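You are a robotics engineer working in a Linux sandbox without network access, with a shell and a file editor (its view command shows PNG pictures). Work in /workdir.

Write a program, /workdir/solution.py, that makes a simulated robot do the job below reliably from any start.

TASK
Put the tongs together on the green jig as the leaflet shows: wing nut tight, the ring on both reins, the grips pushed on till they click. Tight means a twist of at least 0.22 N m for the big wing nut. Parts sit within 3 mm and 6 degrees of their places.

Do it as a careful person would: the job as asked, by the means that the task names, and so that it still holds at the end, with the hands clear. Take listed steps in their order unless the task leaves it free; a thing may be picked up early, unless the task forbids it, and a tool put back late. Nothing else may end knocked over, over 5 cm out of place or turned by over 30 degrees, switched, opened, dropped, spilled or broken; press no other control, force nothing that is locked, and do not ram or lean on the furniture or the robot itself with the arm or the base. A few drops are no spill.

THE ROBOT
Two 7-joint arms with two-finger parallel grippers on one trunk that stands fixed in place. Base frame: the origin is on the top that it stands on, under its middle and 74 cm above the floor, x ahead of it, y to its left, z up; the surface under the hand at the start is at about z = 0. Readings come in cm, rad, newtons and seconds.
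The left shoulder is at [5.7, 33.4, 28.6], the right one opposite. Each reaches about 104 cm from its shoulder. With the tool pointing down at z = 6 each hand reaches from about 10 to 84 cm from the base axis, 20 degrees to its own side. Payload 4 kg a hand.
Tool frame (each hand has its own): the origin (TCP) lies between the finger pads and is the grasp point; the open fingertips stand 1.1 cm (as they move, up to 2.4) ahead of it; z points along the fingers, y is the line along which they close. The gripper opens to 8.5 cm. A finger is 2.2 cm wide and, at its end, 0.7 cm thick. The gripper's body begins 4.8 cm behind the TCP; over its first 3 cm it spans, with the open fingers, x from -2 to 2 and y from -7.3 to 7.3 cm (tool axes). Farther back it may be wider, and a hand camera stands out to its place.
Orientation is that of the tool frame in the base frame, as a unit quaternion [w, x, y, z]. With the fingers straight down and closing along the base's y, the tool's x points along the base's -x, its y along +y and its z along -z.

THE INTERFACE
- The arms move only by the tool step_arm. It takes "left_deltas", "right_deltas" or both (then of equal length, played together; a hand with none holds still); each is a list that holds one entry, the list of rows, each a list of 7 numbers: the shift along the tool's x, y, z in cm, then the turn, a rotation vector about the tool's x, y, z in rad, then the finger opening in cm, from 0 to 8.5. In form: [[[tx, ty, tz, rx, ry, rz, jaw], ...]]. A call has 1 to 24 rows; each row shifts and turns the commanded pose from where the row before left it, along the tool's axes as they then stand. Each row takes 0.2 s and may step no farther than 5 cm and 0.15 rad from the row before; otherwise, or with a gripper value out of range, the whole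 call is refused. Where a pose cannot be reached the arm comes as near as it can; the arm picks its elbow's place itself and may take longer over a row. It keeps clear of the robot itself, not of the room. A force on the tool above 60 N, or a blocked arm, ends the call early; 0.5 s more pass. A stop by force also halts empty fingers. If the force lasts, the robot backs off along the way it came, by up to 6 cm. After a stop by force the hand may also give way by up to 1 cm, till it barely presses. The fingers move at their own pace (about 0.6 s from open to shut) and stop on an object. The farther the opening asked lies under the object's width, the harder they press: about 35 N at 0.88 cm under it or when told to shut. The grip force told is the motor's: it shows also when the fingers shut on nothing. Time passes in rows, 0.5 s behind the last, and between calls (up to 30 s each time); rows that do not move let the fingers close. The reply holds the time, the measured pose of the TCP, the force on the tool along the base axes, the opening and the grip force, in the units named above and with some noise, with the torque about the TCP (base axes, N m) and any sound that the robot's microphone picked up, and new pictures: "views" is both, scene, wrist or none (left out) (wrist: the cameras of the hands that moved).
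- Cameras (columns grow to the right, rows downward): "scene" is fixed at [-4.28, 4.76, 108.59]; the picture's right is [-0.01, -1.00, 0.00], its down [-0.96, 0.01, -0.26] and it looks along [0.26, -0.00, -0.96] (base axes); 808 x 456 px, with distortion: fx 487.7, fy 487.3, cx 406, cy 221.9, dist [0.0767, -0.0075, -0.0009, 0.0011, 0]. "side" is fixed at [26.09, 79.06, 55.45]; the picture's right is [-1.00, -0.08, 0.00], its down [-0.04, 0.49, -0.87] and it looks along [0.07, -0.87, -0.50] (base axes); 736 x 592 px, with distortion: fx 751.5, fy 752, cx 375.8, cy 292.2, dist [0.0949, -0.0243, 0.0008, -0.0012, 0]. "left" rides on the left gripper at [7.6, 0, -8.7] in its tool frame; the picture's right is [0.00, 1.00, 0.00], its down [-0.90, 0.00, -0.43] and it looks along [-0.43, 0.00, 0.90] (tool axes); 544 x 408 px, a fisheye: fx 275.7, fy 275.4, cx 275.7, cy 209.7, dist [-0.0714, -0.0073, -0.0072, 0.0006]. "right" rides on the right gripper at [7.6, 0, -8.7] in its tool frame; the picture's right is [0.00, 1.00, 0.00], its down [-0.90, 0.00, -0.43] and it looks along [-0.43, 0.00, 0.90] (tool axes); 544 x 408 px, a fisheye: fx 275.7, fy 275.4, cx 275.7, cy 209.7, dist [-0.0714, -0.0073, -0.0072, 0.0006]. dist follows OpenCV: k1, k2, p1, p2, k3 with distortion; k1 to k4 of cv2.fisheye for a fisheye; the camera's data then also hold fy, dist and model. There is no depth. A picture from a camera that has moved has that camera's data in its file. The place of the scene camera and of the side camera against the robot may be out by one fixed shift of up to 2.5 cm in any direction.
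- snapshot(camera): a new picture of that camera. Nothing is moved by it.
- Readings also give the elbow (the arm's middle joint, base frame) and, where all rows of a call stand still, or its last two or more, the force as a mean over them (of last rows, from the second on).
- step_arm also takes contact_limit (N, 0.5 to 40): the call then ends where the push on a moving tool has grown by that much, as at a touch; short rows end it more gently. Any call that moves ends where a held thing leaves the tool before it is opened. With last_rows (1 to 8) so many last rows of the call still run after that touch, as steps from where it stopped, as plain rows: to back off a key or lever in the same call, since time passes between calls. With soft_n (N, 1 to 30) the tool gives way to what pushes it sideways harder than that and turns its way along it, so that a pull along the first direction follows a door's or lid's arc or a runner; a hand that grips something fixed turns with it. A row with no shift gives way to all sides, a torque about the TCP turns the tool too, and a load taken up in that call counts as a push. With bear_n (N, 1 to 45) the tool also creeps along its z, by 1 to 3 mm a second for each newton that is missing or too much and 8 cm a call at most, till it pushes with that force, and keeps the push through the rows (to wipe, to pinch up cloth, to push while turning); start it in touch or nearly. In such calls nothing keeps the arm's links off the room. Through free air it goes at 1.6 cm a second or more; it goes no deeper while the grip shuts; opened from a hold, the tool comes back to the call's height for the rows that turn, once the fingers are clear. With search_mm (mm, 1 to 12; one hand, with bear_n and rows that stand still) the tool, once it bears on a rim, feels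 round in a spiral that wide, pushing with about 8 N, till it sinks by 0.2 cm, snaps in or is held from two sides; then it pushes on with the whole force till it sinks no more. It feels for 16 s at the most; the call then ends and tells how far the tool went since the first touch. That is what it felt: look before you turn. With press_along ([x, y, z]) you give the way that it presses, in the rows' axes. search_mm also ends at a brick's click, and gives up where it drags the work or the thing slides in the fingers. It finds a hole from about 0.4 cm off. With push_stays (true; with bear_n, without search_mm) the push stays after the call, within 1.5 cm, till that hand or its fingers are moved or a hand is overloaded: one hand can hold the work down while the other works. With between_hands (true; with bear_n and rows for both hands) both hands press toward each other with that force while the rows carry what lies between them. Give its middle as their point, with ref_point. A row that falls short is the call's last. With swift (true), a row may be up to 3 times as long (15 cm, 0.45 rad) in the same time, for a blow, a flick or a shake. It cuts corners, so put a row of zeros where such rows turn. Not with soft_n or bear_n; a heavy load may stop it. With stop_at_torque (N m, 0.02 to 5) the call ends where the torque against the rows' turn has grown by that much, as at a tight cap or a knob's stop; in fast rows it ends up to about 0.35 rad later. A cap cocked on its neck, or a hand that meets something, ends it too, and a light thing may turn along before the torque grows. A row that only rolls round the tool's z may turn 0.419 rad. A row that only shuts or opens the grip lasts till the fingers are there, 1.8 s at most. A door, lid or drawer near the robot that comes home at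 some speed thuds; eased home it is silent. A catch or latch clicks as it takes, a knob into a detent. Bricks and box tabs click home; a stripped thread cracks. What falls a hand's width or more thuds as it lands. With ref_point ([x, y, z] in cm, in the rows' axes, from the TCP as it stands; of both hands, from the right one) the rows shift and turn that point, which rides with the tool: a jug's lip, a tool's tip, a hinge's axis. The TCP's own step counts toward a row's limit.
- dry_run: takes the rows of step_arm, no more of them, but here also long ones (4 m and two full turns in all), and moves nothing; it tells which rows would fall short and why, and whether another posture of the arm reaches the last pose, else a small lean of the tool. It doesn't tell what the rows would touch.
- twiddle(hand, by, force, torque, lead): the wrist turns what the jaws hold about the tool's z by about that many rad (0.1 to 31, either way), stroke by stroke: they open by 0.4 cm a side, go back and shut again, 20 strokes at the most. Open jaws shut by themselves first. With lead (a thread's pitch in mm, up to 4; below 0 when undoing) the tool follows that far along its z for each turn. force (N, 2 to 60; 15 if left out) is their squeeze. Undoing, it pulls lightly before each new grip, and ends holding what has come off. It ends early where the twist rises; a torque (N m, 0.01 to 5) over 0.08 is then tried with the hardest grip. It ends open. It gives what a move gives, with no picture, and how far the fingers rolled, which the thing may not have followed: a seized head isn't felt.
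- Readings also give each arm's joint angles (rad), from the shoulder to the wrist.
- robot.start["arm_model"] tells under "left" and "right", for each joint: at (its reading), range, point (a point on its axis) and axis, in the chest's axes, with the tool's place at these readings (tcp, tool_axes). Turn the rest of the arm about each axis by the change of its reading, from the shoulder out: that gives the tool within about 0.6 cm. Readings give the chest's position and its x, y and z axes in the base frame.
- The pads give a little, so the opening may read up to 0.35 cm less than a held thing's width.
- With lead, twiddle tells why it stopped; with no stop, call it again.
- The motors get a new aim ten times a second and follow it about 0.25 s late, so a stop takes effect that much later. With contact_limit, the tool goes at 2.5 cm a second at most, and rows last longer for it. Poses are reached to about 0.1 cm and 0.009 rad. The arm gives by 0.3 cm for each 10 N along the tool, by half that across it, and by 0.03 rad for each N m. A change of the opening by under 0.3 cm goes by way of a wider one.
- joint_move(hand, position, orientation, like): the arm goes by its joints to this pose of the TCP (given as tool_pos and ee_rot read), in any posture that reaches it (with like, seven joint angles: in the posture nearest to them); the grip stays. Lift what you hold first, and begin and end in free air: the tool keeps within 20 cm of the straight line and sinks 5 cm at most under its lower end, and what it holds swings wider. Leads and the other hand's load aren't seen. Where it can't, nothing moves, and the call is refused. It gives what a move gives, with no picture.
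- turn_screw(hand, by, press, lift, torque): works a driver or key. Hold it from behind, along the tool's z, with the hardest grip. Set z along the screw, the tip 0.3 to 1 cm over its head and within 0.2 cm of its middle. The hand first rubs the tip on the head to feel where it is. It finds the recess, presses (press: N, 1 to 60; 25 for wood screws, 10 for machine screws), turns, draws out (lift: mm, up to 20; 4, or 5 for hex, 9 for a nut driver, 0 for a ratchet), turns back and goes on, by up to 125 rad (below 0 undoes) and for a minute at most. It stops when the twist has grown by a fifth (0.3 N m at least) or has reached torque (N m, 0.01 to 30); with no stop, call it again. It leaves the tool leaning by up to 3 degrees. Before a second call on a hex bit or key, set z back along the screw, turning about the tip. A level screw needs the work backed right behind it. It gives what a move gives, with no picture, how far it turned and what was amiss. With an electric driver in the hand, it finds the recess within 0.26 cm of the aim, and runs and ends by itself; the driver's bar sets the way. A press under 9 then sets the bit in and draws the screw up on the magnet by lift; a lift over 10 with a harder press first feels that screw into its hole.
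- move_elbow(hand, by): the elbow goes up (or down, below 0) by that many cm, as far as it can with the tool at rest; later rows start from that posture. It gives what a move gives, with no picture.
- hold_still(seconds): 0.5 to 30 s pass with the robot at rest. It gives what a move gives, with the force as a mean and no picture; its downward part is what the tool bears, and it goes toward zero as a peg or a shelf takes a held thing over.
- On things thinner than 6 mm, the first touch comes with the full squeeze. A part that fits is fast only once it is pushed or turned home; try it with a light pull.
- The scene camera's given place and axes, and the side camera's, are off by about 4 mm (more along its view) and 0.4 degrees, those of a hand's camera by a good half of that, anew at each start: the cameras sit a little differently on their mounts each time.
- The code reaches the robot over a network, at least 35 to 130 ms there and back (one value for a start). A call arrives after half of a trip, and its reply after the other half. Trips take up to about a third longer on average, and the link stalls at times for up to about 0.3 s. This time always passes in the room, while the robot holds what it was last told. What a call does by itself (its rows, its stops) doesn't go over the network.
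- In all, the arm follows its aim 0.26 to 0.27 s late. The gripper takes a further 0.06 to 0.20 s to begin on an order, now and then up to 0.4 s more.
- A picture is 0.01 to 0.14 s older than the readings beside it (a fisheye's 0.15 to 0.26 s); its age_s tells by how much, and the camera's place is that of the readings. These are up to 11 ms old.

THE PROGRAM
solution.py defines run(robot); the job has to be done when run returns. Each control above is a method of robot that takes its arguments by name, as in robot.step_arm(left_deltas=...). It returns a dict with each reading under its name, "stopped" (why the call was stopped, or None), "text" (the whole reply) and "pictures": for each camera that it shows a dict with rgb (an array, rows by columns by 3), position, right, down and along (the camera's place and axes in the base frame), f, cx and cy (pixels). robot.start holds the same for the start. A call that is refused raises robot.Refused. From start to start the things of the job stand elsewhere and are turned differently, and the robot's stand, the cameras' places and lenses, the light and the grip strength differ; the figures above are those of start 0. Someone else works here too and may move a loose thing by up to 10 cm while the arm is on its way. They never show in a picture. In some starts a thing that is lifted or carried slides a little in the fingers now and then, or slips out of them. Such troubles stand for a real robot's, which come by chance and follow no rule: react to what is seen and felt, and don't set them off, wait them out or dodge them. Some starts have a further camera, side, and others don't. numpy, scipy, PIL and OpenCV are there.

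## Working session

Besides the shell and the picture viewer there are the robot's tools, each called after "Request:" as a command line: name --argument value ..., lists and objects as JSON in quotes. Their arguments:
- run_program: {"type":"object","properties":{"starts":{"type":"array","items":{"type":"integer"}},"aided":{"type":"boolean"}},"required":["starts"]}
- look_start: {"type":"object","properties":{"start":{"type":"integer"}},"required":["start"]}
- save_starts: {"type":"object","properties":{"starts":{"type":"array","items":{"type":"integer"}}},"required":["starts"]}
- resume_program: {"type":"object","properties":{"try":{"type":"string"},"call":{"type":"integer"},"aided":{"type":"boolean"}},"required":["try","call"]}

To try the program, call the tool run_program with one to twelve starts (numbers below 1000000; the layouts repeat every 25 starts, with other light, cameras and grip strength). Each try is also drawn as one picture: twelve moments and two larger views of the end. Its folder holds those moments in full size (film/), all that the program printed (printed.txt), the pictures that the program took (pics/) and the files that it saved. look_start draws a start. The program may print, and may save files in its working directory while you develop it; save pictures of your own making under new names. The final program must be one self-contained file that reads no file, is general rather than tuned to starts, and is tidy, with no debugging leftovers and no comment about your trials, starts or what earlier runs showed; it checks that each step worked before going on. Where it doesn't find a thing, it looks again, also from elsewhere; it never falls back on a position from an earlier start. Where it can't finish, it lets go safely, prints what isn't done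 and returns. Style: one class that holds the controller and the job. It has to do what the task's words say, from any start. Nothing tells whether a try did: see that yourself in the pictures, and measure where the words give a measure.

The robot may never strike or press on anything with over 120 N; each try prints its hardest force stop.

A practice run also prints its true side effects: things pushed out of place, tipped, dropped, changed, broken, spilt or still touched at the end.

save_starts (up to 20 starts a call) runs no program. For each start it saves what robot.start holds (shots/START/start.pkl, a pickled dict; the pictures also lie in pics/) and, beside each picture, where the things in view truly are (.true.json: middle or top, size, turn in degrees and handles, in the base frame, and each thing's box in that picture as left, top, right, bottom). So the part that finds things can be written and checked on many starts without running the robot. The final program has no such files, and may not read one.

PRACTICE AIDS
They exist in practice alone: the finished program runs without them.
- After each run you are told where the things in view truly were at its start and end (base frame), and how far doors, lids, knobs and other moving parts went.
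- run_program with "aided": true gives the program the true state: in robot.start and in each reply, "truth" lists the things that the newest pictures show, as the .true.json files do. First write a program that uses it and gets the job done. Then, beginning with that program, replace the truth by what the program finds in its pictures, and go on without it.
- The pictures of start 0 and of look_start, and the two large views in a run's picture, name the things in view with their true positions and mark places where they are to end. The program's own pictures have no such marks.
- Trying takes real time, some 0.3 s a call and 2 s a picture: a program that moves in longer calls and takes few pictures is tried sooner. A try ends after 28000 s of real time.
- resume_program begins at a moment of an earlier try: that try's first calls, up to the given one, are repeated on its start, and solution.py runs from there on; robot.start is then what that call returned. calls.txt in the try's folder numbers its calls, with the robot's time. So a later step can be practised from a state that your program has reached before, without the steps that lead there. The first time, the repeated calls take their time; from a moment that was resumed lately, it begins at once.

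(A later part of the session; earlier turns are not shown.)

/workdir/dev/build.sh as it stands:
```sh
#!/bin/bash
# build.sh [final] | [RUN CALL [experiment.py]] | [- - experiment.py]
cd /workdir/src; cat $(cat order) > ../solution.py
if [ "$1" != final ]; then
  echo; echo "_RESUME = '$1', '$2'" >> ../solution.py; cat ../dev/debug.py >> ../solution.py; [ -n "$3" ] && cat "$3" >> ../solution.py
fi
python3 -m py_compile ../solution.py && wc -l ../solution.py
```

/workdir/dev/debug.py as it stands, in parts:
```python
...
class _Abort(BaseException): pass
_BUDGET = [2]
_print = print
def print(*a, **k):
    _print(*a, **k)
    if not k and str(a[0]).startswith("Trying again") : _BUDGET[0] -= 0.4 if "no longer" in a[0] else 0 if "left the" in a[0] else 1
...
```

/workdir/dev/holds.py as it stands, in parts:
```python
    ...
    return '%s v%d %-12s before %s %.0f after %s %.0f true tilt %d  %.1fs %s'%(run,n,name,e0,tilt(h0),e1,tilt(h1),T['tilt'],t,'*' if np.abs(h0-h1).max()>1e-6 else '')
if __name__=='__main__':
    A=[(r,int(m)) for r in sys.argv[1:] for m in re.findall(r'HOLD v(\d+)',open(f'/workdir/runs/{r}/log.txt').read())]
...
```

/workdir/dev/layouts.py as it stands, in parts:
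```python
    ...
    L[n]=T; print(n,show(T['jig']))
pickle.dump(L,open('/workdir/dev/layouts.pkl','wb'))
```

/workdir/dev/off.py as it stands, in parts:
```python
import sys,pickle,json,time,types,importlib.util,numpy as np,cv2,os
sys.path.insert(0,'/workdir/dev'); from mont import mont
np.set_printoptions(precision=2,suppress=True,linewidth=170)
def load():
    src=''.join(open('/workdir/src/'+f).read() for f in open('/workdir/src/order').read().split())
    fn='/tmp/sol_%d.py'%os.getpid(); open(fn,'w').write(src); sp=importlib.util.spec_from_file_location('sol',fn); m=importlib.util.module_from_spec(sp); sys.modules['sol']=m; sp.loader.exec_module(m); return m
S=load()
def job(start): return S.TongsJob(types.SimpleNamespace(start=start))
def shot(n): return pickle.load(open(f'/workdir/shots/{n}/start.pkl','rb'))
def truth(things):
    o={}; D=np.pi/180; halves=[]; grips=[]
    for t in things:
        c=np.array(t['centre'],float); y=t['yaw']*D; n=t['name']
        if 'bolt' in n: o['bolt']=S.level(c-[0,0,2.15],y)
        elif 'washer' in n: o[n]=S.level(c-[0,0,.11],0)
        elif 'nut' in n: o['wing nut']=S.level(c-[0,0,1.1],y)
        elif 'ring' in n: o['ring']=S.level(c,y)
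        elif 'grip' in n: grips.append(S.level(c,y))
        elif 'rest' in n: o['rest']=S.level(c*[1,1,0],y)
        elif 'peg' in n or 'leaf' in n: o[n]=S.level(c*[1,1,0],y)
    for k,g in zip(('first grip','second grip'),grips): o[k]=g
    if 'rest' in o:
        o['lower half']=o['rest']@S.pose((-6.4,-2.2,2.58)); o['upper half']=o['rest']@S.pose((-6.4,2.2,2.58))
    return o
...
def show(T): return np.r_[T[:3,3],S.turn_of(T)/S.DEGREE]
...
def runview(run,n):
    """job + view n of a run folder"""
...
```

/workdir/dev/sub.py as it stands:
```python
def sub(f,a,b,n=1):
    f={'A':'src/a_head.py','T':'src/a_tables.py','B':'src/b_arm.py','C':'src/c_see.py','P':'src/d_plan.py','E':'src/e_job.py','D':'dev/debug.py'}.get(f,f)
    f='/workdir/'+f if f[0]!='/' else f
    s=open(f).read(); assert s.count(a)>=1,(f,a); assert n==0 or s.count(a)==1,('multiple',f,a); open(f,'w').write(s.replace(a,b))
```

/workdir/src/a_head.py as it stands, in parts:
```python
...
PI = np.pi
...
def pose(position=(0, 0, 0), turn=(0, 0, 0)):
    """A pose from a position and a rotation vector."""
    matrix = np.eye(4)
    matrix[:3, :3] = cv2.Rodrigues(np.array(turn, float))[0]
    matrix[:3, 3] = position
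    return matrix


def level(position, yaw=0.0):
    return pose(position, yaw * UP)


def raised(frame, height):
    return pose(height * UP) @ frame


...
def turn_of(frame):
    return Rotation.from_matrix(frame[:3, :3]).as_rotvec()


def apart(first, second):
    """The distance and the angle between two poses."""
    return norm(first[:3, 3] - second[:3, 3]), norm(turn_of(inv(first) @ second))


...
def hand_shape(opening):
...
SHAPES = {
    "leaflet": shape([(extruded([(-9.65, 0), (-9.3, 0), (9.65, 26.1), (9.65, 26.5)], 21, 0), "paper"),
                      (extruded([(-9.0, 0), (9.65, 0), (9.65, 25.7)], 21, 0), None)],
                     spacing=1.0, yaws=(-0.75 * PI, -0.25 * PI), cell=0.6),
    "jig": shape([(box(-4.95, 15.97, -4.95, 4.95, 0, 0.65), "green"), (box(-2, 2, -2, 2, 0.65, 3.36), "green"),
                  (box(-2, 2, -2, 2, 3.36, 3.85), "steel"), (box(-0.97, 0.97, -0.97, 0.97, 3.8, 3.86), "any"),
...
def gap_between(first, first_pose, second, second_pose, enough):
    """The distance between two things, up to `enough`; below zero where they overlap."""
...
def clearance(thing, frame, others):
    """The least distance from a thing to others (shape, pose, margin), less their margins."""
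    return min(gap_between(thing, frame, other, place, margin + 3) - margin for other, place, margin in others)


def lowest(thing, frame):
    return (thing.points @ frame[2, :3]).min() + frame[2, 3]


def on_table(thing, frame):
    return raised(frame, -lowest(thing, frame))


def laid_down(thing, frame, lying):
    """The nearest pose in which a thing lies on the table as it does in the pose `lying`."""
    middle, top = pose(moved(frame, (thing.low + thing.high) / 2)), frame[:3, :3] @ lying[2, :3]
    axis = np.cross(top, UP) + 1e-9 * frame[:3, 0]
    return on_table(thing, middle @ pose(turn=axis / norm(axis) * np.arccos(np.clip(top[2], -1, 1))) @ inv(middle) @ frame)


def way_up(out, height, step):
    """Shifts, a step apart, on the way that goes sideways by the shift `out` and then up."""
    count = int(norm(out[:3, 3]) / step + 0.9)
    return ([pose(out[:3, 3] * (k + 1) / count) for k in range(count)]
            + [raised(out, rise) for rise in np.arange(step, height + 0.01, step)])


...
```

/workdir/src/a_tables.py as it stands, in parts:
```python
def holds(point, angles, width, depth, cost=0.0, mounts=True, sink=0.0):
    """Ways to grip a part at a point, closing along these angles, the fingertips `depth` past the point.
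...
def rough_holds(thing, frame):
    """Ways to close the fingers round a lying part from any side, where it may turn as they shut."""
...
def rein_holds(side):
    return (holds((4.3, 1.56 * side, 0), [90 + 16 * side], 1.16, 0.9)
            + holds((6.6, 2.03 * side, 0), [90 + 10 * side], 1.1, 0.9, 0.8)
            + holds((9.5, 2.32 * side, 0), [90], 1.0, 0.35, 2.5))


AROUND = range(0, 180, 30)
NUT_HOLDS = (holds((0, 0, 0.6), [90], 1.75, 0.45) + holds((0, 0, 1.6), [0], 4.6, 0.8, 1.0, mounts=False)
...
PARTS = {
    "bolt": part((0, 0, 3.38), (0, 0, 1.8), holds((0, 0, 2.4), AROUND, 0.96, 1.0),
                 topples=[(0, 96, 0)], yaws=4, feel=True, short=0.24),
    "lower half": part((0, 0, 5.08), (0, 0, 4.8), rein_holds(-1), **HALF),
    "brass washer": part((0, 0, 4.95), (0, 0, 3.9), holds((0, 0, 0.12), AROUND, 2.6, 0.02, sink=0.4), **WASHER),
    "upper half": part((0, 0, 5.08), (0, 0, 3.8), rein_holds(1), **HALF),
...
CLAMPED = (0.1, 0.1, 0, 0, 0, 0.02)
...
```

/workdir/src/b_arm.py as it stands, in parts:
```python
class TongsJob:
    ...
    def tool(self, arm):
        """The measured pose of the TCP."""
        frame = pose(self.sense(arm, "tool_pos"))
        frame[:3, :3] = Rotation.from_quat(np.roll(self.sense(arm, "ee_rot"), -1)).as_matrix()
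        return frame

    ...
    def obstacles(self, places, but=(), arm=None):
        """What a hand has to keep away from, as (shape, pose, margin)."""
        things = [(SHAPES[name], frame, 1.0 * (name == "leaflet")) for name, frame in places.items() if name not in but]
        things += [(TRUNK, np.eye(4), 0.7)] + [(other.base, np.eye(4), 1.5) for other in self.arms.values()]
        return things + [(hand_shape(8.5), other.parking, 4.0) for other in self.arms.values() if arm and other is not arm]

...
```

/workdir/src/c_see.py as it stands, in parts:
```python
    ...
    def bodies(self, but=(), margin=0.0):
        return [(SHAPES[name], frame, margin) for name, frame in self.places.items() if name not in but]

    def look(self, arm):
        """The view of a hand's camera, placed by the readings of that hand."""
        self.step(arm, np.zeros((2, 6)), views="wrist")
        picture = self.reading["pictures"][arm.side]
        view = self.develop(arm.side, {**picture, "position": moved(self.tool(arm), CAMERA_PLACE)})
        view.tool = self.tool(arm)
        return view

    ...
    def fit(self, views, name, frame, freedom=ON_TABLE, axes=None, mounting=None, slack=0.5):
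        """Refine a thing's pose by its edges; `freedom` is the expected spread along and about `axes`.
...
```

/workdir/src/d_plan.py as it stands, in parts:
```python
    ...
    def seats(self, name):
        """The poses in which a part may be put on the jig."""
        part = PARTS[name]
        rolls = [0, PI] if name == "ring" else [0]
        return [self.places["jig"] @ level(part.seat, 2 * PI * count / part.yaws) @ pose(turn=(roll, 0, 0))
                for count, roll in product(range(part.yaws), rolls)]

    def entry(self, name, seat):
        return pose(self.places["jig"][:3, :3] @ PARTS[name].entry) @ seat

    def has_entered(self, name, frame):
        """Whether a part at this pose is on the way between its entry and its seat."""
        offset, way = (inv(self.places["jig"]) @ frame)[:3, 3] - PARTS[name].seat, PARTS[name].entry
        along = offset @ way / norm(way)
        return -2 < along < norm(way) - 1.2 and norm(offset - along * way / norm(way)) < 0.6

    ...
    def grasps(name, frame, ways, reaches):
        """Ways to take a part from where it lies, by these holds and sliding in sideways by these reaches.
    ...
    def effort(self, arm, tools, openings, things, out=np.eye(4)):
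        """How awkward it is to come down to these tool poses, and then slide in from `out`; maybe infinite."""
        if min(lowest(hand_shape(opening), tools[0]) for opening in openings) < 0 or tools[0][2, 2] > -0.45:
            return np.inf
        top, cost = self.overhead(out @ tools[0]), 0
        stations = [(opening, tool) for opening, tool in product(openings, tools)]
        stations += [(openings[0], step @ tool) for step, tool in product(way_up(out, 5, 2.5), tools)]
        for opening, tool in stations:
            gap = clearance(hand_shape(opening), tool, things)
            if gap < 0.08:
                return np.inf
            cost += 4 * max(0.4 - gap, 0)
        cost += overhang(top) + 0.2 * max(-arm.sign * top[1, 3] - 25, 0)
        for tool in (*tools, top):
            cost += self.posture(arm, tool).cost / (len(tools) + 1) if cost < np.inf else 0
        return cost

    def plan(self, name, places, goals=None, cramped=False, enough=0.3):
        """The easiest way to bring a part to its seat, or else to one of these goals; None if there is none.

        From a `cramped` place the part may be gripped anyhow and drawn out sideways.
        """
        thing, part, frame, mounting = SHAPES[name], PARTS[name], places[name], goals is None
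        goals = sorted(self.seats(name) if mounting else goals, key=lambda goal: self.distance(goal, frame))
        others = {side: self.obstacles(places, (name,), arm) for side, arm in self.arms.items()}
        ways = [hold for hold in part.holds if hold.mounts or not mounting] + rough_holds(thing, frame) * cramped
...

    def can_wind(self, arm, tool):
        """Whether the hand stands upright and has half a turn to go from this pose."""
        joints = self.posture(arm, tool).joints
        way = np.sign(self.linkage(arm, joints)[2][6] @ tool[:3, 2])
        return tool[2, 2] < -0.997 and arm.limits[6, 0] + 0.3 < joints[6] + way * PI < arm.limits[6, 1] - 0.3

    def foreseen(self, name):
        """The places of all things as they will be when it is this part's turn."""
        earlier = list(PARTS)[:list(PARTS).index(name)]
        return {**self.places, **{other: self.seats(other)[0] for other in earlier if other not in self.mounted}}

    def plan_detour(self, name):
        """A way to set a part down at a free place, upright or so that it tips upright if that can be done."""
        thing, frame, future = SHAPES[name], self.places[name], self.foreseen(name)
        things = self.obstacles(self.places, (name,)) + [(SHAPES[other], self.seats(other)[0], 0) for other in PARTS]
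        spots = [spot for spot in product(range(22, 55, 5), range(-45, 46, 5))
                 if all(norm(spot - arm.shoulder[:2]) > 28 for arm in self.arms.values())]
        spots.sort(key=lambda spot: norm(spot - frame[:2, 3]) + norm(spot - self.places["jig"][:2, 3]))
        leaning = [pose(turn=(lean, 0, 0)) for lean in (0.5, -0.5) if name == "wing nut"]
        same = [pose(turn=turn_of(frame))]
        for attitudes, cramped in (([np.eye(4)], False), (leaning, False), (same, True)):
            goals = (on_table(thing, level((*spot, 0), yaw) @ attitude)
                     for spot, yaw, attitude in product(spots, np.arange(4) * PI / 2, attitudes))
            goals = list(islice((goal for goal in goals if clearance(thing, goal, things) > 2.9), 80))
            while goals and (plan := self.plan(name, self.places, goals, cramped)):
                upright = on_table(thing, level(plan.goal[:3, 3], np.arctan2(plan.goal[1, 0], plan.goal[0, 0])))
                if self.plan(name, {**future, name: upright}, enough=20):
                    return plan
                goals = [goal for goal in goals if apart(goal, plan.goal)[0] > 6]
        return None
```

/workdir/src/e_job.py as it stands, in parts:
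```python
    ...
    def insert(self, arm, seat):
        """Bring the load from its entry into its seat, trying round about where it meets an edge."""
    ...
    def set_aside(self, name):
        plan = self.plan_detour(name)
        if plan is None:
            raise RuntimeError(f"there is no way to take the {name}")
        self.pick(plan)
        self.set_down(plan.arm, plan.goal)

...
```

```bash
cd /workdir; PYTHONPATH=dev python3 - <<'E'
from sub import sub
sub('E','''        frame = self.fit([self.look(arm)], name, self.places.pop(name), CLAMPED, slack=0.2).pose
        load.source, load.grasp, arm.load = load.out @ frame, inv(frame) @ self.tool(arm), load
''','''        frame = self.places.pop(name)
        load.grasp = load.grasp @ pose((inv(frame @ load.grasp) @ self.tool(arm))[:3, 3] * (1, 0, 1))
        load.source, arm.load = load.out @ frame, load
''')
sub('T','CLAMPED = (0.1, 0.1, 0, 0, 0, 0.02)\n','')
E
cat > dev/drops.py <<'E'
"""Monte Carlo: can the planner deal with a dropped part?"""
import sys; sys.path.insert(0,'/workdir/dev')
from off import *
from multiprocessing import Pool
cv2.setNumThreads(1)
L=pickle.load(open('/workdir/dev/layouts.pkl','rb'))
def case(seed,names):
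    r=np.random.default_rng(seed); n=int(r.integers(15)); name=names[seed%len(names)]; j=job(shot(n)); j.places=dict(L[n])
    for a in j.arms.values(): a.aim=a.parking
    j.places=j.foreseen(name); j.mounted=set(list(S.PARTS)[:list(S.PARTS).index(name)]); th=S.SHAPES[name]; j.strayed={name}
    a,b=j.places[name][:3,3],j.entry(name,j.seats(name)[0])[:3,3]; others=j.bodies((name,))+[(S.TRUNK,np.eye(4),0)]+[(x.base,np.eye(4),0) for x in j.arms.values()]
    while True:
        p=a+(b-a)*r.uniform()+r.normal(0,3,3); A=[np.eye(4)] if 'half' in name else [np.eye(4)]*(name!='bolt' and name!='wing nut')+S.PARTS[name].topples
        T=S.on_table(th,S.level(p,r.uniform(0,6.28) if 'half' not in name else S.turn_of(j.places[name])[2]+r.normal(0,.3))@A[r.integers(len(A))])
        for z in (0,.62,.67)+((2.1,) if 'half' in name else ()):
            if S.clearance(th,S.raised(T,z+.01),others)>0:
                if z==0 or S.clearance(th,S.raised(T,z-.1),others)<0: j.places[name]=S.raised(T,z); return n,name,j
                break
def one(a):
    seed,names=a; n,name,j=case(seed,names); t=time.time(); out=[]; T0=np.linalg.inv(j.places['jig'])@j.places[name]
    for _ in range(4):
        p=j.plan(name,j.places)
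        if p: out.append('MOUNT%.1f'%p.cost); break
        p=j.plan_detour(name)
        if not p: out.append('FAIL'); break
        tilt=np.degrees(np.arccos(min(1,p.goal[2,2]))); out.append('%s%s%.0f(%.1f)'%('R'*p.load.rough,'O'*bool(p.load.out[:3,3].any()),tilt,p.cost))
        j.places[name]=p.goal if tilt>35 or name!='wing nut' else S.on_table(S.SHAPES[name],S.level(p.goal[:3,3],np.arctan2(p.goal[1,0],p.goal[0,0])))
    else: out.append('LOOP')
    s='%d L%d %-12s at %s tilt %.0f %s %.0fs'%(seed,n,name,T0[:3,3].round(1),np.degrees(np.arccos(min(1,T0[2,2]))),' '.join(out),time.time()-t); print(s,flush=True); return s
if __name__=='__main__':
    names=sys.argv[3].split(',') if len(sys.argv)>3 else list(S.PARTS)
    with Pool(2) as p: p.map(one,[(s,names) for s in range(int(sys.argv[1]),int(sys.argv[2]))],1)
E
timeout 560 python3 dev/drops.py 0 72 | sort -k3,4 -s
```

```text
0 L12 bolt         at [-15.2 -11.1   0.9] tilt 96 MOUNT8.1 2s
9 L6 bolt         at [-18.5   0.8   0.9] tilt 96 MOUNT8.1 3s
18 L13 bolt         at [-7.8  1.7  0.9] tilt 96 R96(4.2) MOUNT8.3 25s
27 L0 bolt         at [-13.5 -14.1   0.9] tilt 96 96(1.2) 96(1.1) 96(1.1) 96(1.1) LOOP 44s
36 L5 bolt         at [-13.4 -13.5   0.9] tilt 96 96(2.6) MOUNT7.9 13s
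45 L13 bolt         at [-5.6 -2.2  1.6] tilt 96 MOUNT10.1 2s
54 L4 bolt         at [-7.  -3.4  0.9] tilt 96 MOUNT9.9 3s
63 L6 bolt         at [-18.3   5.7   0.9] tilt 96 MOUNT7.8 2s
2 L12 brass washer at [-15.3  -3.6   0. ] tilt 0 MOUNT1.0 1s
11 L2 brass washer at [-8.7 -0.2  0. ] tilt 0 FAIL 16s
20 L13 brass washer at [-10.8   3.3   0. ] tilt 0 MOUNT0.9 2s
29 L14 brass washer at [-7.1  1.8  0. ] tilt 0 FAIL 12s
38 L3 brass washer at [ -5.9 -11.5   0. ] tilt 0 MOUNT0.9 1s
47 L1 brass washer at [-2.1 -6.4  0. ] tilt 0 MOUNT2.9 1s
56 L5 brass washer at [-34.6   5.4   0. ] tilt 0 MOUNT1.3 2s
65 L2 brass washer at [-21.2   1.1   0. ] tilt 0 R0(5.8) MOUNT1.2 15s
7 L14 first grip   at [32.3 -0.4  1.1] tilt 0 MOUNT0.9 0s
16 L8 first grip   at [32.1  0.2  1.1] tilt 0 MOUNT0.9 0s
25 L7 first grip   at [ 51.  -18.8   1.1] tilt 0 MOUNT3.7 5s
34 L0 first grip   at [29.6  9.2  1.1] tilt 0 MOUNT2.8 2s
43 L7 first grip   at [ 46.2 -18.1   1.1] tilt 0 MOUNT4.5 7s
52 L14 first grip   at [31.5 -5.6  1.1] tilt 0 MOUNT1.1 1s
61 L6 first grip   at [34.6 -1.9  1.1] tilt 0 MOUNT1.2 0s
70 L9 first grip   at [36.3 -7.8  1.1] tilt 0 MOUNT2.7 1s
1 L7 lower half   at [-2.7 -6.2  1.6] tilt 0 MOUNT2.1 1s
10 L11 lower half   at [-0.8 -5.4  1.6] tilt 0 MOUNT6.5 2s
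19 L8 lower half   at [ -3.9 -10.2   1.6] tilt 0 FAIL 29s
28 L9 lower half   at [-2.  -5.6  1.6] tilt 0 MOUNT2.0 1s
37 L2 lower half   at [-3.2 -6.9  1.6] tilt 0 MOUNT3.5 1s
46 L7 lower half   at [-1.6 -8.4  1. ] tilt 0 FAIL 27s
55 L14 lower half   at [-4.2 -9.6  1. ] tilt 0 FAIL 37s
64 L7 lower half   at [-2.9 -7.1  1. ] tilt 0 MOUNT2.4 0s
6 L6 ring         at [-9.2 -4.6  0.7] tilt 90 MOUNT7.7 3s
15 L13 ring         at [22.1 -3.1  0.7] tilt 90 RO90(13.1) MOUNT6.8 49s
24 L5 ring         at [ 3.  -6.2  1.6] tilt 0 MOUNT3.9 3s
33 L13 ring         at [-5.8  1.6  1.6] tilt 0 O0(5.7) MOUNT1.6 32s
42 L1 ring         at [2.6 7.6 0.7] tilt 90 90(0.7) 90(0.6) 90(0.6) 90(0.6) LOOP 55s
51 L5 ring         at [-5.2 -3.   1.4] tilt 90 FAIL 28s
60 L2 ring         at [-4.9  5.6  1.6] tilt 0 MOUNT1.1 0s
69 L0 ring         at [20.6  1.   1. ] tilt 0 FAIL 27s
8 L10 second grip  at [30.3 -6.3  1.1] tilt 0 MOUNT1.1 0s
17 L11 second grip  at [47.6 -1.3  1.1] tilt 0 MOUNT1.3 0s
26 L12 second grip  at [38.   7.3  1.1] tilt 0 MOUNT1.0 0s
35 L1 second grip  at [31.2  2.4  1.1] tilt 0 MOUNT6.6 6s
44 L10 second grip  at [32.1  4.8  1.1] tilt 0 O0(2.7) MOUNT1.2 8s
53 L11 second grip  at [36.8  1.3  1.1] tilt 0 MOUNT1.0 0s
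62 L6 second grip  at [32.   0.2  1.1] tilt 0 MOUNT5.4 7s
71 L14 second grip  at [38.5 -2.6  1.1] tilt 0 MOUNT1.0 0s
4 L10 steel washer at [-8.8  5.2  0. ] tilt 0 MOUNT0.9 1s
13 L13 steel washer at [-3.2 -0.7  0.7] tilt 0 FAIL 12s
22 L11 steel washer at [-8.4 -0.4  0. ] tilt 0 FAIL 12s
31 L8 steel washer at [-12.4   0.4   0. ] tilt 0 MOUNT2.2 1s
40 L8 steel washer at [-7.3 -2.7  0. ] tilt 0 FAIL 18s
49 L0 steel washer at [-3.5 -1.4  0.7] tilt 0 FAIL 13s
58 L7 steel washer at [ 2.3 -5.3  0.7] tilt 0 MOUNT2.4 1s
67 L11 steel washer at [-5.5  5.   0.7] tilt 0 R0(5.9) MOUNT0.9 17s
3 L12 upper half   at [  3.9 -13.9   1. ] tilt 0 MOUNT2.1 1s
12 L9 upper half   at [ 1.9 -7.6  1.6] tilt 0 MOUNT6.9 3s
21 L4 upper half   at [ 3.5 -3.1  1.6] tilt 0 FAIL 11s
30 L1 upper half   at [  0.1 -13.6   1.6] tilt 0 FAIL 11s
39 L14 upper half   at [ 2.1 -9.4  1. ] tilt 0 MOUNT2.8 1s
48 L1 upper half   at [-4.6 -7.   1.6] tilt 0 MOUNT5.2 3s
57 L0 upper half   at [  6.  -10.8   1.6] tilt 0 R0(10.3) MOUNT2.6 24s
66 L14 upper half   at [ 1.1 -6.5  1.6] tilt 0 MOUNT4.6 2s
5 L10 wing nut     at [ 4.6 -4.3  1.9] tilt 119 RO119(13.9) 119(2.1) 119(2.1) 119(2.1) LOOP 79s
14 L2 wing nut     at [25.5 -4.4  1.2] tilt 119 R119(4.2) R119(3.7) R119(3.7) R119(3.7) LOOP 66s
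23 L0 wing nut     at [ 7.6 -9.7  1.9] tilt 119 R119(5.7) 29(7.8) MOUNT1.3 44s
32 L13 wing nut     at [7.5 1.3 1.9] tilt 119 FAIL 28s
41 L9 wing nut     at [16.6  8.5  1.2] tilt 119 R119(3.9) R119(3.7) R119(3.7) R119(3.8) LOOP 65s
50 L11 wing nut     at [ 25.  -14.4   1.2] tilt 119 29(8.5) MOUNT1.7 15s
59 L11 wing nut     at [4.8 2.7 1.9] tilt 119 FAIL 22s
68 L7 wing nut     at [5.  0.7 1.6] tilt 92 FAIL 18s
```

```bash
cd /workdir; cat > /tmp/t9.py <<'E'
import sys; sys.path.insert(0,'dev')
from drops import *
n,name,j=case(41,list(S.PARTS))
T=S.on_table(S.SHAPES[name],S.level((40,-35,0),0)@S.PARTS[name].topples[1]); j.places[name]=T
for yaw in np.arange(8)*np.pi/4:
  for a in j.arms.values():
    T=S.on_table(S.SHAPES[name],S.level((42,30*a.sign,0),yaw)@S.PARTS[name].topples[1]); o=[]
    for l in j.grasps(name,T,S.PARTS[name].holds,(0,)):
        if l.opening==6.1:
            tool=T@l.grasp; o.append('%d%s:%.1f/%.1f'%(round(np.degrees(np.arccos(min(1,-tool[2,2])))*np.sign(l.grasp[2,2]*-1+1e-9)),'^' if tool[2,0]>0 else 'v',j.effort(a,[tool],(l.opening,l.width),[(S.TRUNK,np.eye(4),0)]),S.gap_between(S.hand_shape(6.1),tool,S.SHAPES[name],T,1)))
    print(round(np.degrees(yaw)),a.side,' '.join(o))
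E
python3 /tmp/t9.py
```

```text
0 right 0^:0.0/0.8 -15v:0.0/0.8 -15^:0.0/0.8 -30v:0.0/0.8 30^:0.0/0.8 -45v:0.0/0.8 45^:0.1/0.8 0v:0.0/0.8 -15v:0.0/0.8 -15^:0.1/0.8 30v:0.0/0.8 -30^:0.4/0.8 45v:0.0/0.8 -45^:0.5/0.8
0 left 0^:0.0/0.8 -15v:0.0/0.8 -15^:0.1/0.8 -30v:0.0/0.8 30^:0.4/0.8 -45v:0.0/0.8 45^:0.5/0.8 0v:0.0/0.8 -15v:0.0/0.8 -15^:0.0/0.8 30v:0.0/0.8 -30^:0.0/0.8 45v:0.0/0.8 -45^:0.1/0.8
45 right 0^:0.0/0.7 -15v:0.0/0.7 -15^:0.0/0.7 -30v:0.1/0.7 30^:0.0/0.7 -45v:0.4/0.7 45^:0.2/0.7 0v:0.0/0.7 -15v:0.0/0.7 -15^:0.0/0.7 30v:0.0/0.7 -30^:inf/0.7 45v:0.0/0.7 -45^:2.5/0.7
45 left 0^:0.2/0.7 -15v:0.1/0.7 -15^:0.5/0.7 -30v:0.6/0.7 30^:0.6/0.7 -45v:inf/0.7 45^:1.1/0.7 0v:0.0/0.7 -15v:0.0/0.7 -15^:0.0/0.7 30v:0.0/0.7 -30^:0.5/0.7 45v:0.0/0.7 -45^:inf/0.7
90 right 0^:0.1/0.8 -15v:0.1/0.8 -15^:0.4/0.8 -30v:inf/0.8 30^:0.5/0.8 -45v:inf/0.8 45^:1.3/0.8 0v:0.0/0.8 -15v:0.0/0.8 -15^:0.1/0.8 30v:0.0/0.8 -30^:inf/0.8 45v:0.0/0.8 -45^:inf/0.8
90 left 0^:0.1/0.8 -15v:0.1/0.8 -15^:0.4/0.8 -30v:inf/0.8 30^:0.5/0.8 -45v:inf/0.8 45^:1.3/0.8 0v:0.0/0.8 -15v:0.0/0.8 -15^:0.1/0.8 30v:0.0/0.8 -30^:inf/0.8 45v:0.0/0.8 -45^:inf/0.8
135 right 0^:0.2/0.7 -15v:0.1/0.7 -15^:0.5/0.7 -30v:0.6/0.7 30^:0.6/0.7 -45v:inf/0.7 45^:1.1/0.7 0v:0.0/0.7 -15v:0.0/0.7 -15^:0.0/0.7 30v:0.0/0.7 -30^:0.5/0.7 45v:0.0/0.7 -45^:inf/0.7
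135 left 0^:0.0/0.7 -15v:0.0/0.7 -15^:0.0/0.7 -30v:0.1/0.7 30^:0.0/0.7 -45v:0.4/0.7 45^:0.2/0.7 0v:0.0/0.7 -15v:0.0/0.7 -15^:0.0/0.7 30v:0.0/0.7 -30^:inf/0.7 45v:0.0/0.7 -45^:2.4/0.7
180 right 0^:0.0/0.7 -15v:0.0/0.7 -15^:0.1/0.7 -30v:0.0/0.7 30^:0.4/0.7 -45v:0.0/0.7 45^:0.5/0.7 0v:0.0/0.7 -15v:0.0/0.7 -15^:0.0/0.7 30v:0.0/0.7 -30^:0.0/0.7 45v:0.0/0.7 -45^:0.1/0.7
180 left 0^:0.0/0.7 -15v:0.0/0.7 -15^:0.0/0.7 -30v:0.0/0.7 30^:0.0/0.7 -45v:0.0/0.7 45^:0.4/0.7 0v:0.0/0.7 -15v:0.0/0.7 -15^:0.1/0.7 30v:0.0/0.7 -30^:0.4/0.7 45v:0.3/0.7 -45^:0.5/0.7
225 right 0^:0.0/0.7 -15v:0.0/0.7 -15^:0.0/0.7 -30v:0.0/0.7 30^:inf/0.7 -45v:0.0/0.7 45^:inf/0.7 0v:0.0/0.7 -15v:0.0/0.7 -15^:0.0/0.7 30v:0.2/0.7 -30^:0.0/0.7 45v:0.4/0.7 -45^:0.2/0.7
225 left 0^:0.0/0.7 -15v:0.0/0.7 -15^:0.2/0.7 -30v:0.0/0.7 30^:0.7/0.7 -45v:0.0/0.7 45^:inf/0.7 0v:0.2/0.7 -15v:0.2/0.7 -15^:0.5/0.7 30v:0.8/0.7 -30^:0.5/0.7 45v:inf/0.7 -45^:1.0/0.7
270 right 0^:0.0/0.8 -15v:0.0/0.8 -15^:0.3/0.8 -30v:0.0/0.8 30^:inf/0.8 -45v:0.0/0.8 45^:inf/0.8 0v:0.1/0.8 -15v:0.3/0.8 -15^:0.4/0.8 30v:inf/0.8 -30^:0.5/0.8 45v:inf/0.8 -45^:0.9/0.8
270 left 0^:0.0/0.8 -15v:0.0/0.8 -15^:0.3/0.8 -30v:0.0/0.8 30^:inf/0.8 -45v:0.0/0.8 45^:inf/0.8 0v:0.1/0.8 -15v:0.3/0.8 -15^:0.4/0.8 30v:inf/0.8 -30^:0.5/0.8 45v:inf/0.8 -45^:0.9/0.8
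315 right 0^:0.0/0.7 -15v:0.0/0.7 -15^:0.1/0.7 -30v:0.0/0.7 30^:0.7/0.7 -45v:0.0/0.7 45^:inf/0.7 0v:0.2/0.7 -15v:0.2/0.7 -15^:0.5/0.7 30v:0.8/0.7 -30^:0.5/0.7 45v:inf/0.7 -45^:1.0/0.7
315 left 0^:0.0/0.7 -15v:0.0/0.7 -15^:0.0/0.7 -30v:0.0/0.7 30^:inf/0.7 -45v:0.0/0.7 45^:inf/0.7 0v:0.0/0.7 -15v:0.0/0.7 -15^:0.0/0.7 30v:0.2/0.7 -30^:0.0/0.7 45v:0.4/0.7 -45^:0.2/0.7
```

```bash
cd /workdir; PYTHONPATH=dev python3 - <<'E'
from sub import sub
s=open('/workdir/src/d_plan.py').read()
a=s.index('    def plan(self'); b=s.index('    def can_wind')
new='''    def plan(self, name, places, goals=None, cramped=False, enough=0.3, is_useful=lambda index: True):
        """The easiest way to bring a part to its seat, or else to a useful one of these goals; None if there is none.

        From a `cramped` place the part may be gripped anyhow and drawn out sideways.
        """
        thing, part, frame, mounting = SHAPES[name], PARTS[name], places[name], goals is None
        goals = self.seats(name) if mounting else goals
        carries = sorted((np.dot(apart(goal, frame), (0.02, 0.1)), index) for index, goal in enumerate(goals))
        others = {side: self.obstacles(places, (name,), arm) for side, arm in self.arms.items()}
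        ways = [hold for hold in part.holds if hold.mounts or not mounting] + rough_holds(thing, frame) * cramped
        loads = self.grasps(name, frame, ways, (0, 5, -5, 9, -9) if cramped else (0,))
        near = [other for other in self.obstacles(places, (name,))
                if gap_between(thing, frame, *other[:2], 12) < 12 and not self.has_entered(name, frame)]
        best, efforts = Record(cost=np.inf), {}

        @lru_cache(None)
        def comes_free(shift):
            start = raised(frame, 0.25)
            return all(min(gap_between(thing, step @ start, other, place, 0) for step in way_up(pose(shift), 8, 0.5))
                       > gap_between(thing, start, other, place, 0) - 0.08 for other, place, _ in near)

        def delivery(arm, load, goal):
            stops = [raised(goal, part.drop), self.entry(name, goal)] if mounting else [goal]
            tools = [stop @ load.grasp for stop in stops]
            key = (arm.side, load.width, (tools[0].round(2) + 0.0).tobytes())
            if key not in efforts:
                efforts[key] = self.effort(arm, tools, (round(load.width + 0.7, 1), load.width), others[arm.side])
                efforts[key] += 3 * np.arccos(min(-tools[0][2, 2], 1))
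                if mounting and name == "wing nut" and efforts[key] < np.inf and not self.can_wind(arm, tools[0]):
                    efforts[key] = np.inf
            return efforts[key]

        for load, arm in product(sorted(loads, key=lambda load: load.cost), self.arms.values()):
            tool = frame @ load.grasp
            cost = load.cost + 0.2 * apart(arm.aim, tool)[1] + 0.5 * (arm.aim is arm.parking)
            cost += 1.5 * sum(side == arm.side and norm(grasp - load.grasp) < 0.1 for side, grasp in self.tried)
            if (cost + enough < best.cost and comes_free(tuple(load.out[:3, 3].round(1)))
                    and gap_between(hand_shape(load.opening), tool, thing, frame, 1) > 0.15):
                cost += self.effort(arm, [tool], (load.opening, load.width), others[arm.side], load.out)
                for carry, index in carries:
                    if cost + carry + enough < best.cost:
                        total = cost + carry + delivery(arm, load, goals[index])
                        if total < best.cost and is_useful(index):
                            best = Record(cost=total, arm=arm, load=load, goal=goals[index])
        return best if best.cost < np.inf else None

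'''
s=s[:a]+new+s[b:]
a=s.index('    def plan_detour')
s=s[:a]+'''    def plan_detour(self, name, places, last=False):
        """A way to set a part down where it is easier to take: upright, leaning so as to tip upright, or as it lies."""
        thing, frame, future = SHAPES[name], places[name], self.foreseen(name)
        things = self.obstacles(places, (name,)) + [(SHAPES[other], self.seats(other)[0], 0) for other in PARTS]
        spots = [spot for spot in product(range(22, 55, 6), range(-45, 46, 6))
                 if all(norm(spot - arm.shoulder[:2]) > 28 for arm in self.arms.values())]
        spots.sort(key=lambda spot: norm(spot - frame[:2, 3]) + norm(spot - places["jig"][:2, 3]))
        leaning = [pose(turn=(lean, 0, 0)) for lean in (0.5, -0.5) if name == "wing nut"]
        for attitudes, cramped in (([np.eye(4)], False), (leaning, False), ([pose(turn=turn_of(frame))] * (not last), True)):
            goals = (on_table(thing, level((*spot, 0), yaw) @ attitude)
                     for spot, yaw, attitude in product(spots, np.arange(8) * PI / 4, attitudes))
            goals = list(islice((goal for goal in goals if clearance(thing, goal, things) > 2.9), 160))

            @lru_cache(None)
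            def is_useful(index):
                there = goals[index] if cramped else laid_down(thing, goals[index], np.eye(4))
                return (self.plan(name, {**future, name: there}, enough=20)
                        or (cramped and there[2, 2] < 0.9 and self.plan_detour(name, {**places, name: there}, last=True)))

            if goals and (plan := self.plan(name, places, goals, cramped, 20 if last else 1.0, is_useful)):
                return plan
        return None
'''
open('/workdir/src/d_plan.py','w').write(s)
sub('P','''        if min(lowest(hand_shape(opening), tools[0]) for opening in openings) < 0 or tools[0][2, 2] > -0.45:''','''        if tools[0][2, 2] > -0.45 or min(lowest(hand_shape(opening), tools[0]) for opening in openings) < 0:''')
sub('E','plan = self.plan_detour(name)','plan = self.plan_detour(name, self.places)')
sub('T','''            + holds((9.5, 2.32 * side, 0), [90], 1.0, 0.35, 2.5))''','''            + holds((9.5, 2.32 * side, 0), [90], 1.0, 0.35, 2.5)
            + holds((0, 0, 0.55 * side), [60, 90, 120], 3.3, 0.4, 2.0, mounts=False)
            + holds((-3.4, -0.6 * side, 0), [90], 0.8, 0.8, 3.0, mounts=False)
            + holds((12.5, 2.32 * side, 0), [90], 0.95, 0.6, 3.5, mounts=False))''')
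sub('dev/drops.py','j.plan_detour(name)','j.plan_detour(name,j.places)')
E
dev/build.sh 037_start7 194; ls runs/037_start7/s*.pkl | tr '\n' ' '; cat > /tmp/t10.py <<'E'
import sys; sys.path.insert(0,'dev')
from off import *
j,v=runview('037_start7',65); name='wing nut'; j.places[name]=j.places['jig']@S.level((26.57,1.78,1.01),np.radians(36.4))@S.pose(turn=(np.radians(116.3),0,0))
for _ in range(3):
    t=time.time(); p=j.plan_detour(name,j.places); print(p and (p.cost,p.arm.side,p.load.rough,p.load.opening,p.load.out[:3,3],show(j.places[name]@p.load.grasp@S.FLIP),show(p.goal)),time.time()-t); j.places[name]=p.goal
    if p.goal[2,2]>.8: break
E
python3 /tmp/t10.py
```

```text
1434 ../solution.py
runs/037_start7/s0.pkl runs/037_start7/s103.pkl runs/037_start7/s126.pkl runs/037_start7/s147.pkl runs/037_start7/s169.pkl runs/037_start7/s190.pkl runs/037_start7/s194.pkl runs/037_start7/s40.pkl runs/037_start7/s59.pkl runs/037_start7/s82.pkl runs/037_start7/start.pkl (np.float64(3.9863090673996817), 'right', True, np.float64(3.8), array([-0.,  0.,  0.]), array([ 35.32, -28.34,   2.45,  -0.  ,  -0.  , -75.  ]), array([ 46.  , -39.  ,   1.21, 106.3 , -54.02, -33.56])) 25.83873438835144
(np.float64(7.410210692421714), 'right', False, 6.1, array([0., 0., 0.]), array([  44.01,  -40.45,    2.38,   55.71,   18.17, -134.5 ]), array([  46.  ,  -45.  ,    0.43,   13.91,  -33.59, -131.54])) 18.919610500335693
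```

```bash
cd /workdir; (nohup nice python3 dev/drops.py 0 108 > /tmp/drops1.txt 2>&1 &); sed -i 's/^_BUDGET = \[2\]/_BUDGET = [3]/' dev/debug.py; dev/build.sh 037_start7 194
```

```text
1434 ../solution.py
```

Request:
resume_program --try "037_start7" --call 194 --aided true

```text
start 7: the program ran to its end; ended at 1706 s after 191 calls; force stops 0; side effects: none; picture: runs/038_start7/film.png
truly, at the start (base frame, cm): pivot bolt middle [24.5, 26.3, 2.2], turned 164.0 degrees; grooved tong half middle [15.5, -5.3, 2.6], turned -131.0 degrees; brass washer middle [45.3, 20.2, 2.3], turned -109.0 degrees; grooved tong half middle [21.0, -4.8, 2.6], turned 111.0 degrees; steel washer middle [43.3, 14.5, 2.3], turned -109.0 degrees; rein ring middle [25.6, 15.3, 1.0], turned 47.0 degrees; big wing nut middle [25.1, -34.5, 1.1], turned 82.0 degrees; wooden grip middle [17.2, -45.1, 1.1], turned -55.0 degrees; wooden grip middle [35.8, -37.9, 1.1], turned -58.0 degrees; peg board middle [44.3, 17.4, 1.4], turned -109.0 degrees; leaflet middle [50.2, -12.2, 13.3], turned -90.0 degrees; tong rest middle [18.1, -3.4, 1.1], turned -84.0 degrees
truly, at the end (base frame, cm): pivot bolt middle [38.7, 0.1, 1.4], turned -50.0 degrees; grooved tong half middle [34.0, -8.9, 5.0], turned -92.0 degrees; brass washer middle [34.4, -1.1, 5.0], turned -48.0 degrees; grooved tong half middle [35.1, -9.2, 5.0], turned 88.0 degrees; steel washer middle [34.5, -1.1, 6.1], turned -108.0 degrees; rein ring middle [25.6, 15.3, 1.0], turned 47.0 degrees; big wing nut middle [40.2, -29.5, 1.3], turned -129.0 degrees; wooden grip middle [17.2, -45.1, 1.1], turned -55.0 degrees; wooden grip middle [35.8, -37.9, 1.1], turned -58.0 degrees; tong rest middle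 [18.1, -3.4, 1.1], turned -84.0 degrees; peg board middle [44.3, 17.4, 1.4], turned -109.0 degrees; leaflet middle [50.3, -12.2, 13.3], turned -90.0 degrees
Trying again: the wing nut cannot be made out.
Trying again: the wing nut cannot be made out.
Trying again: the wing nut cannot be made out.
Trying again: the wing nut cannot be made out.
ABORTED
```

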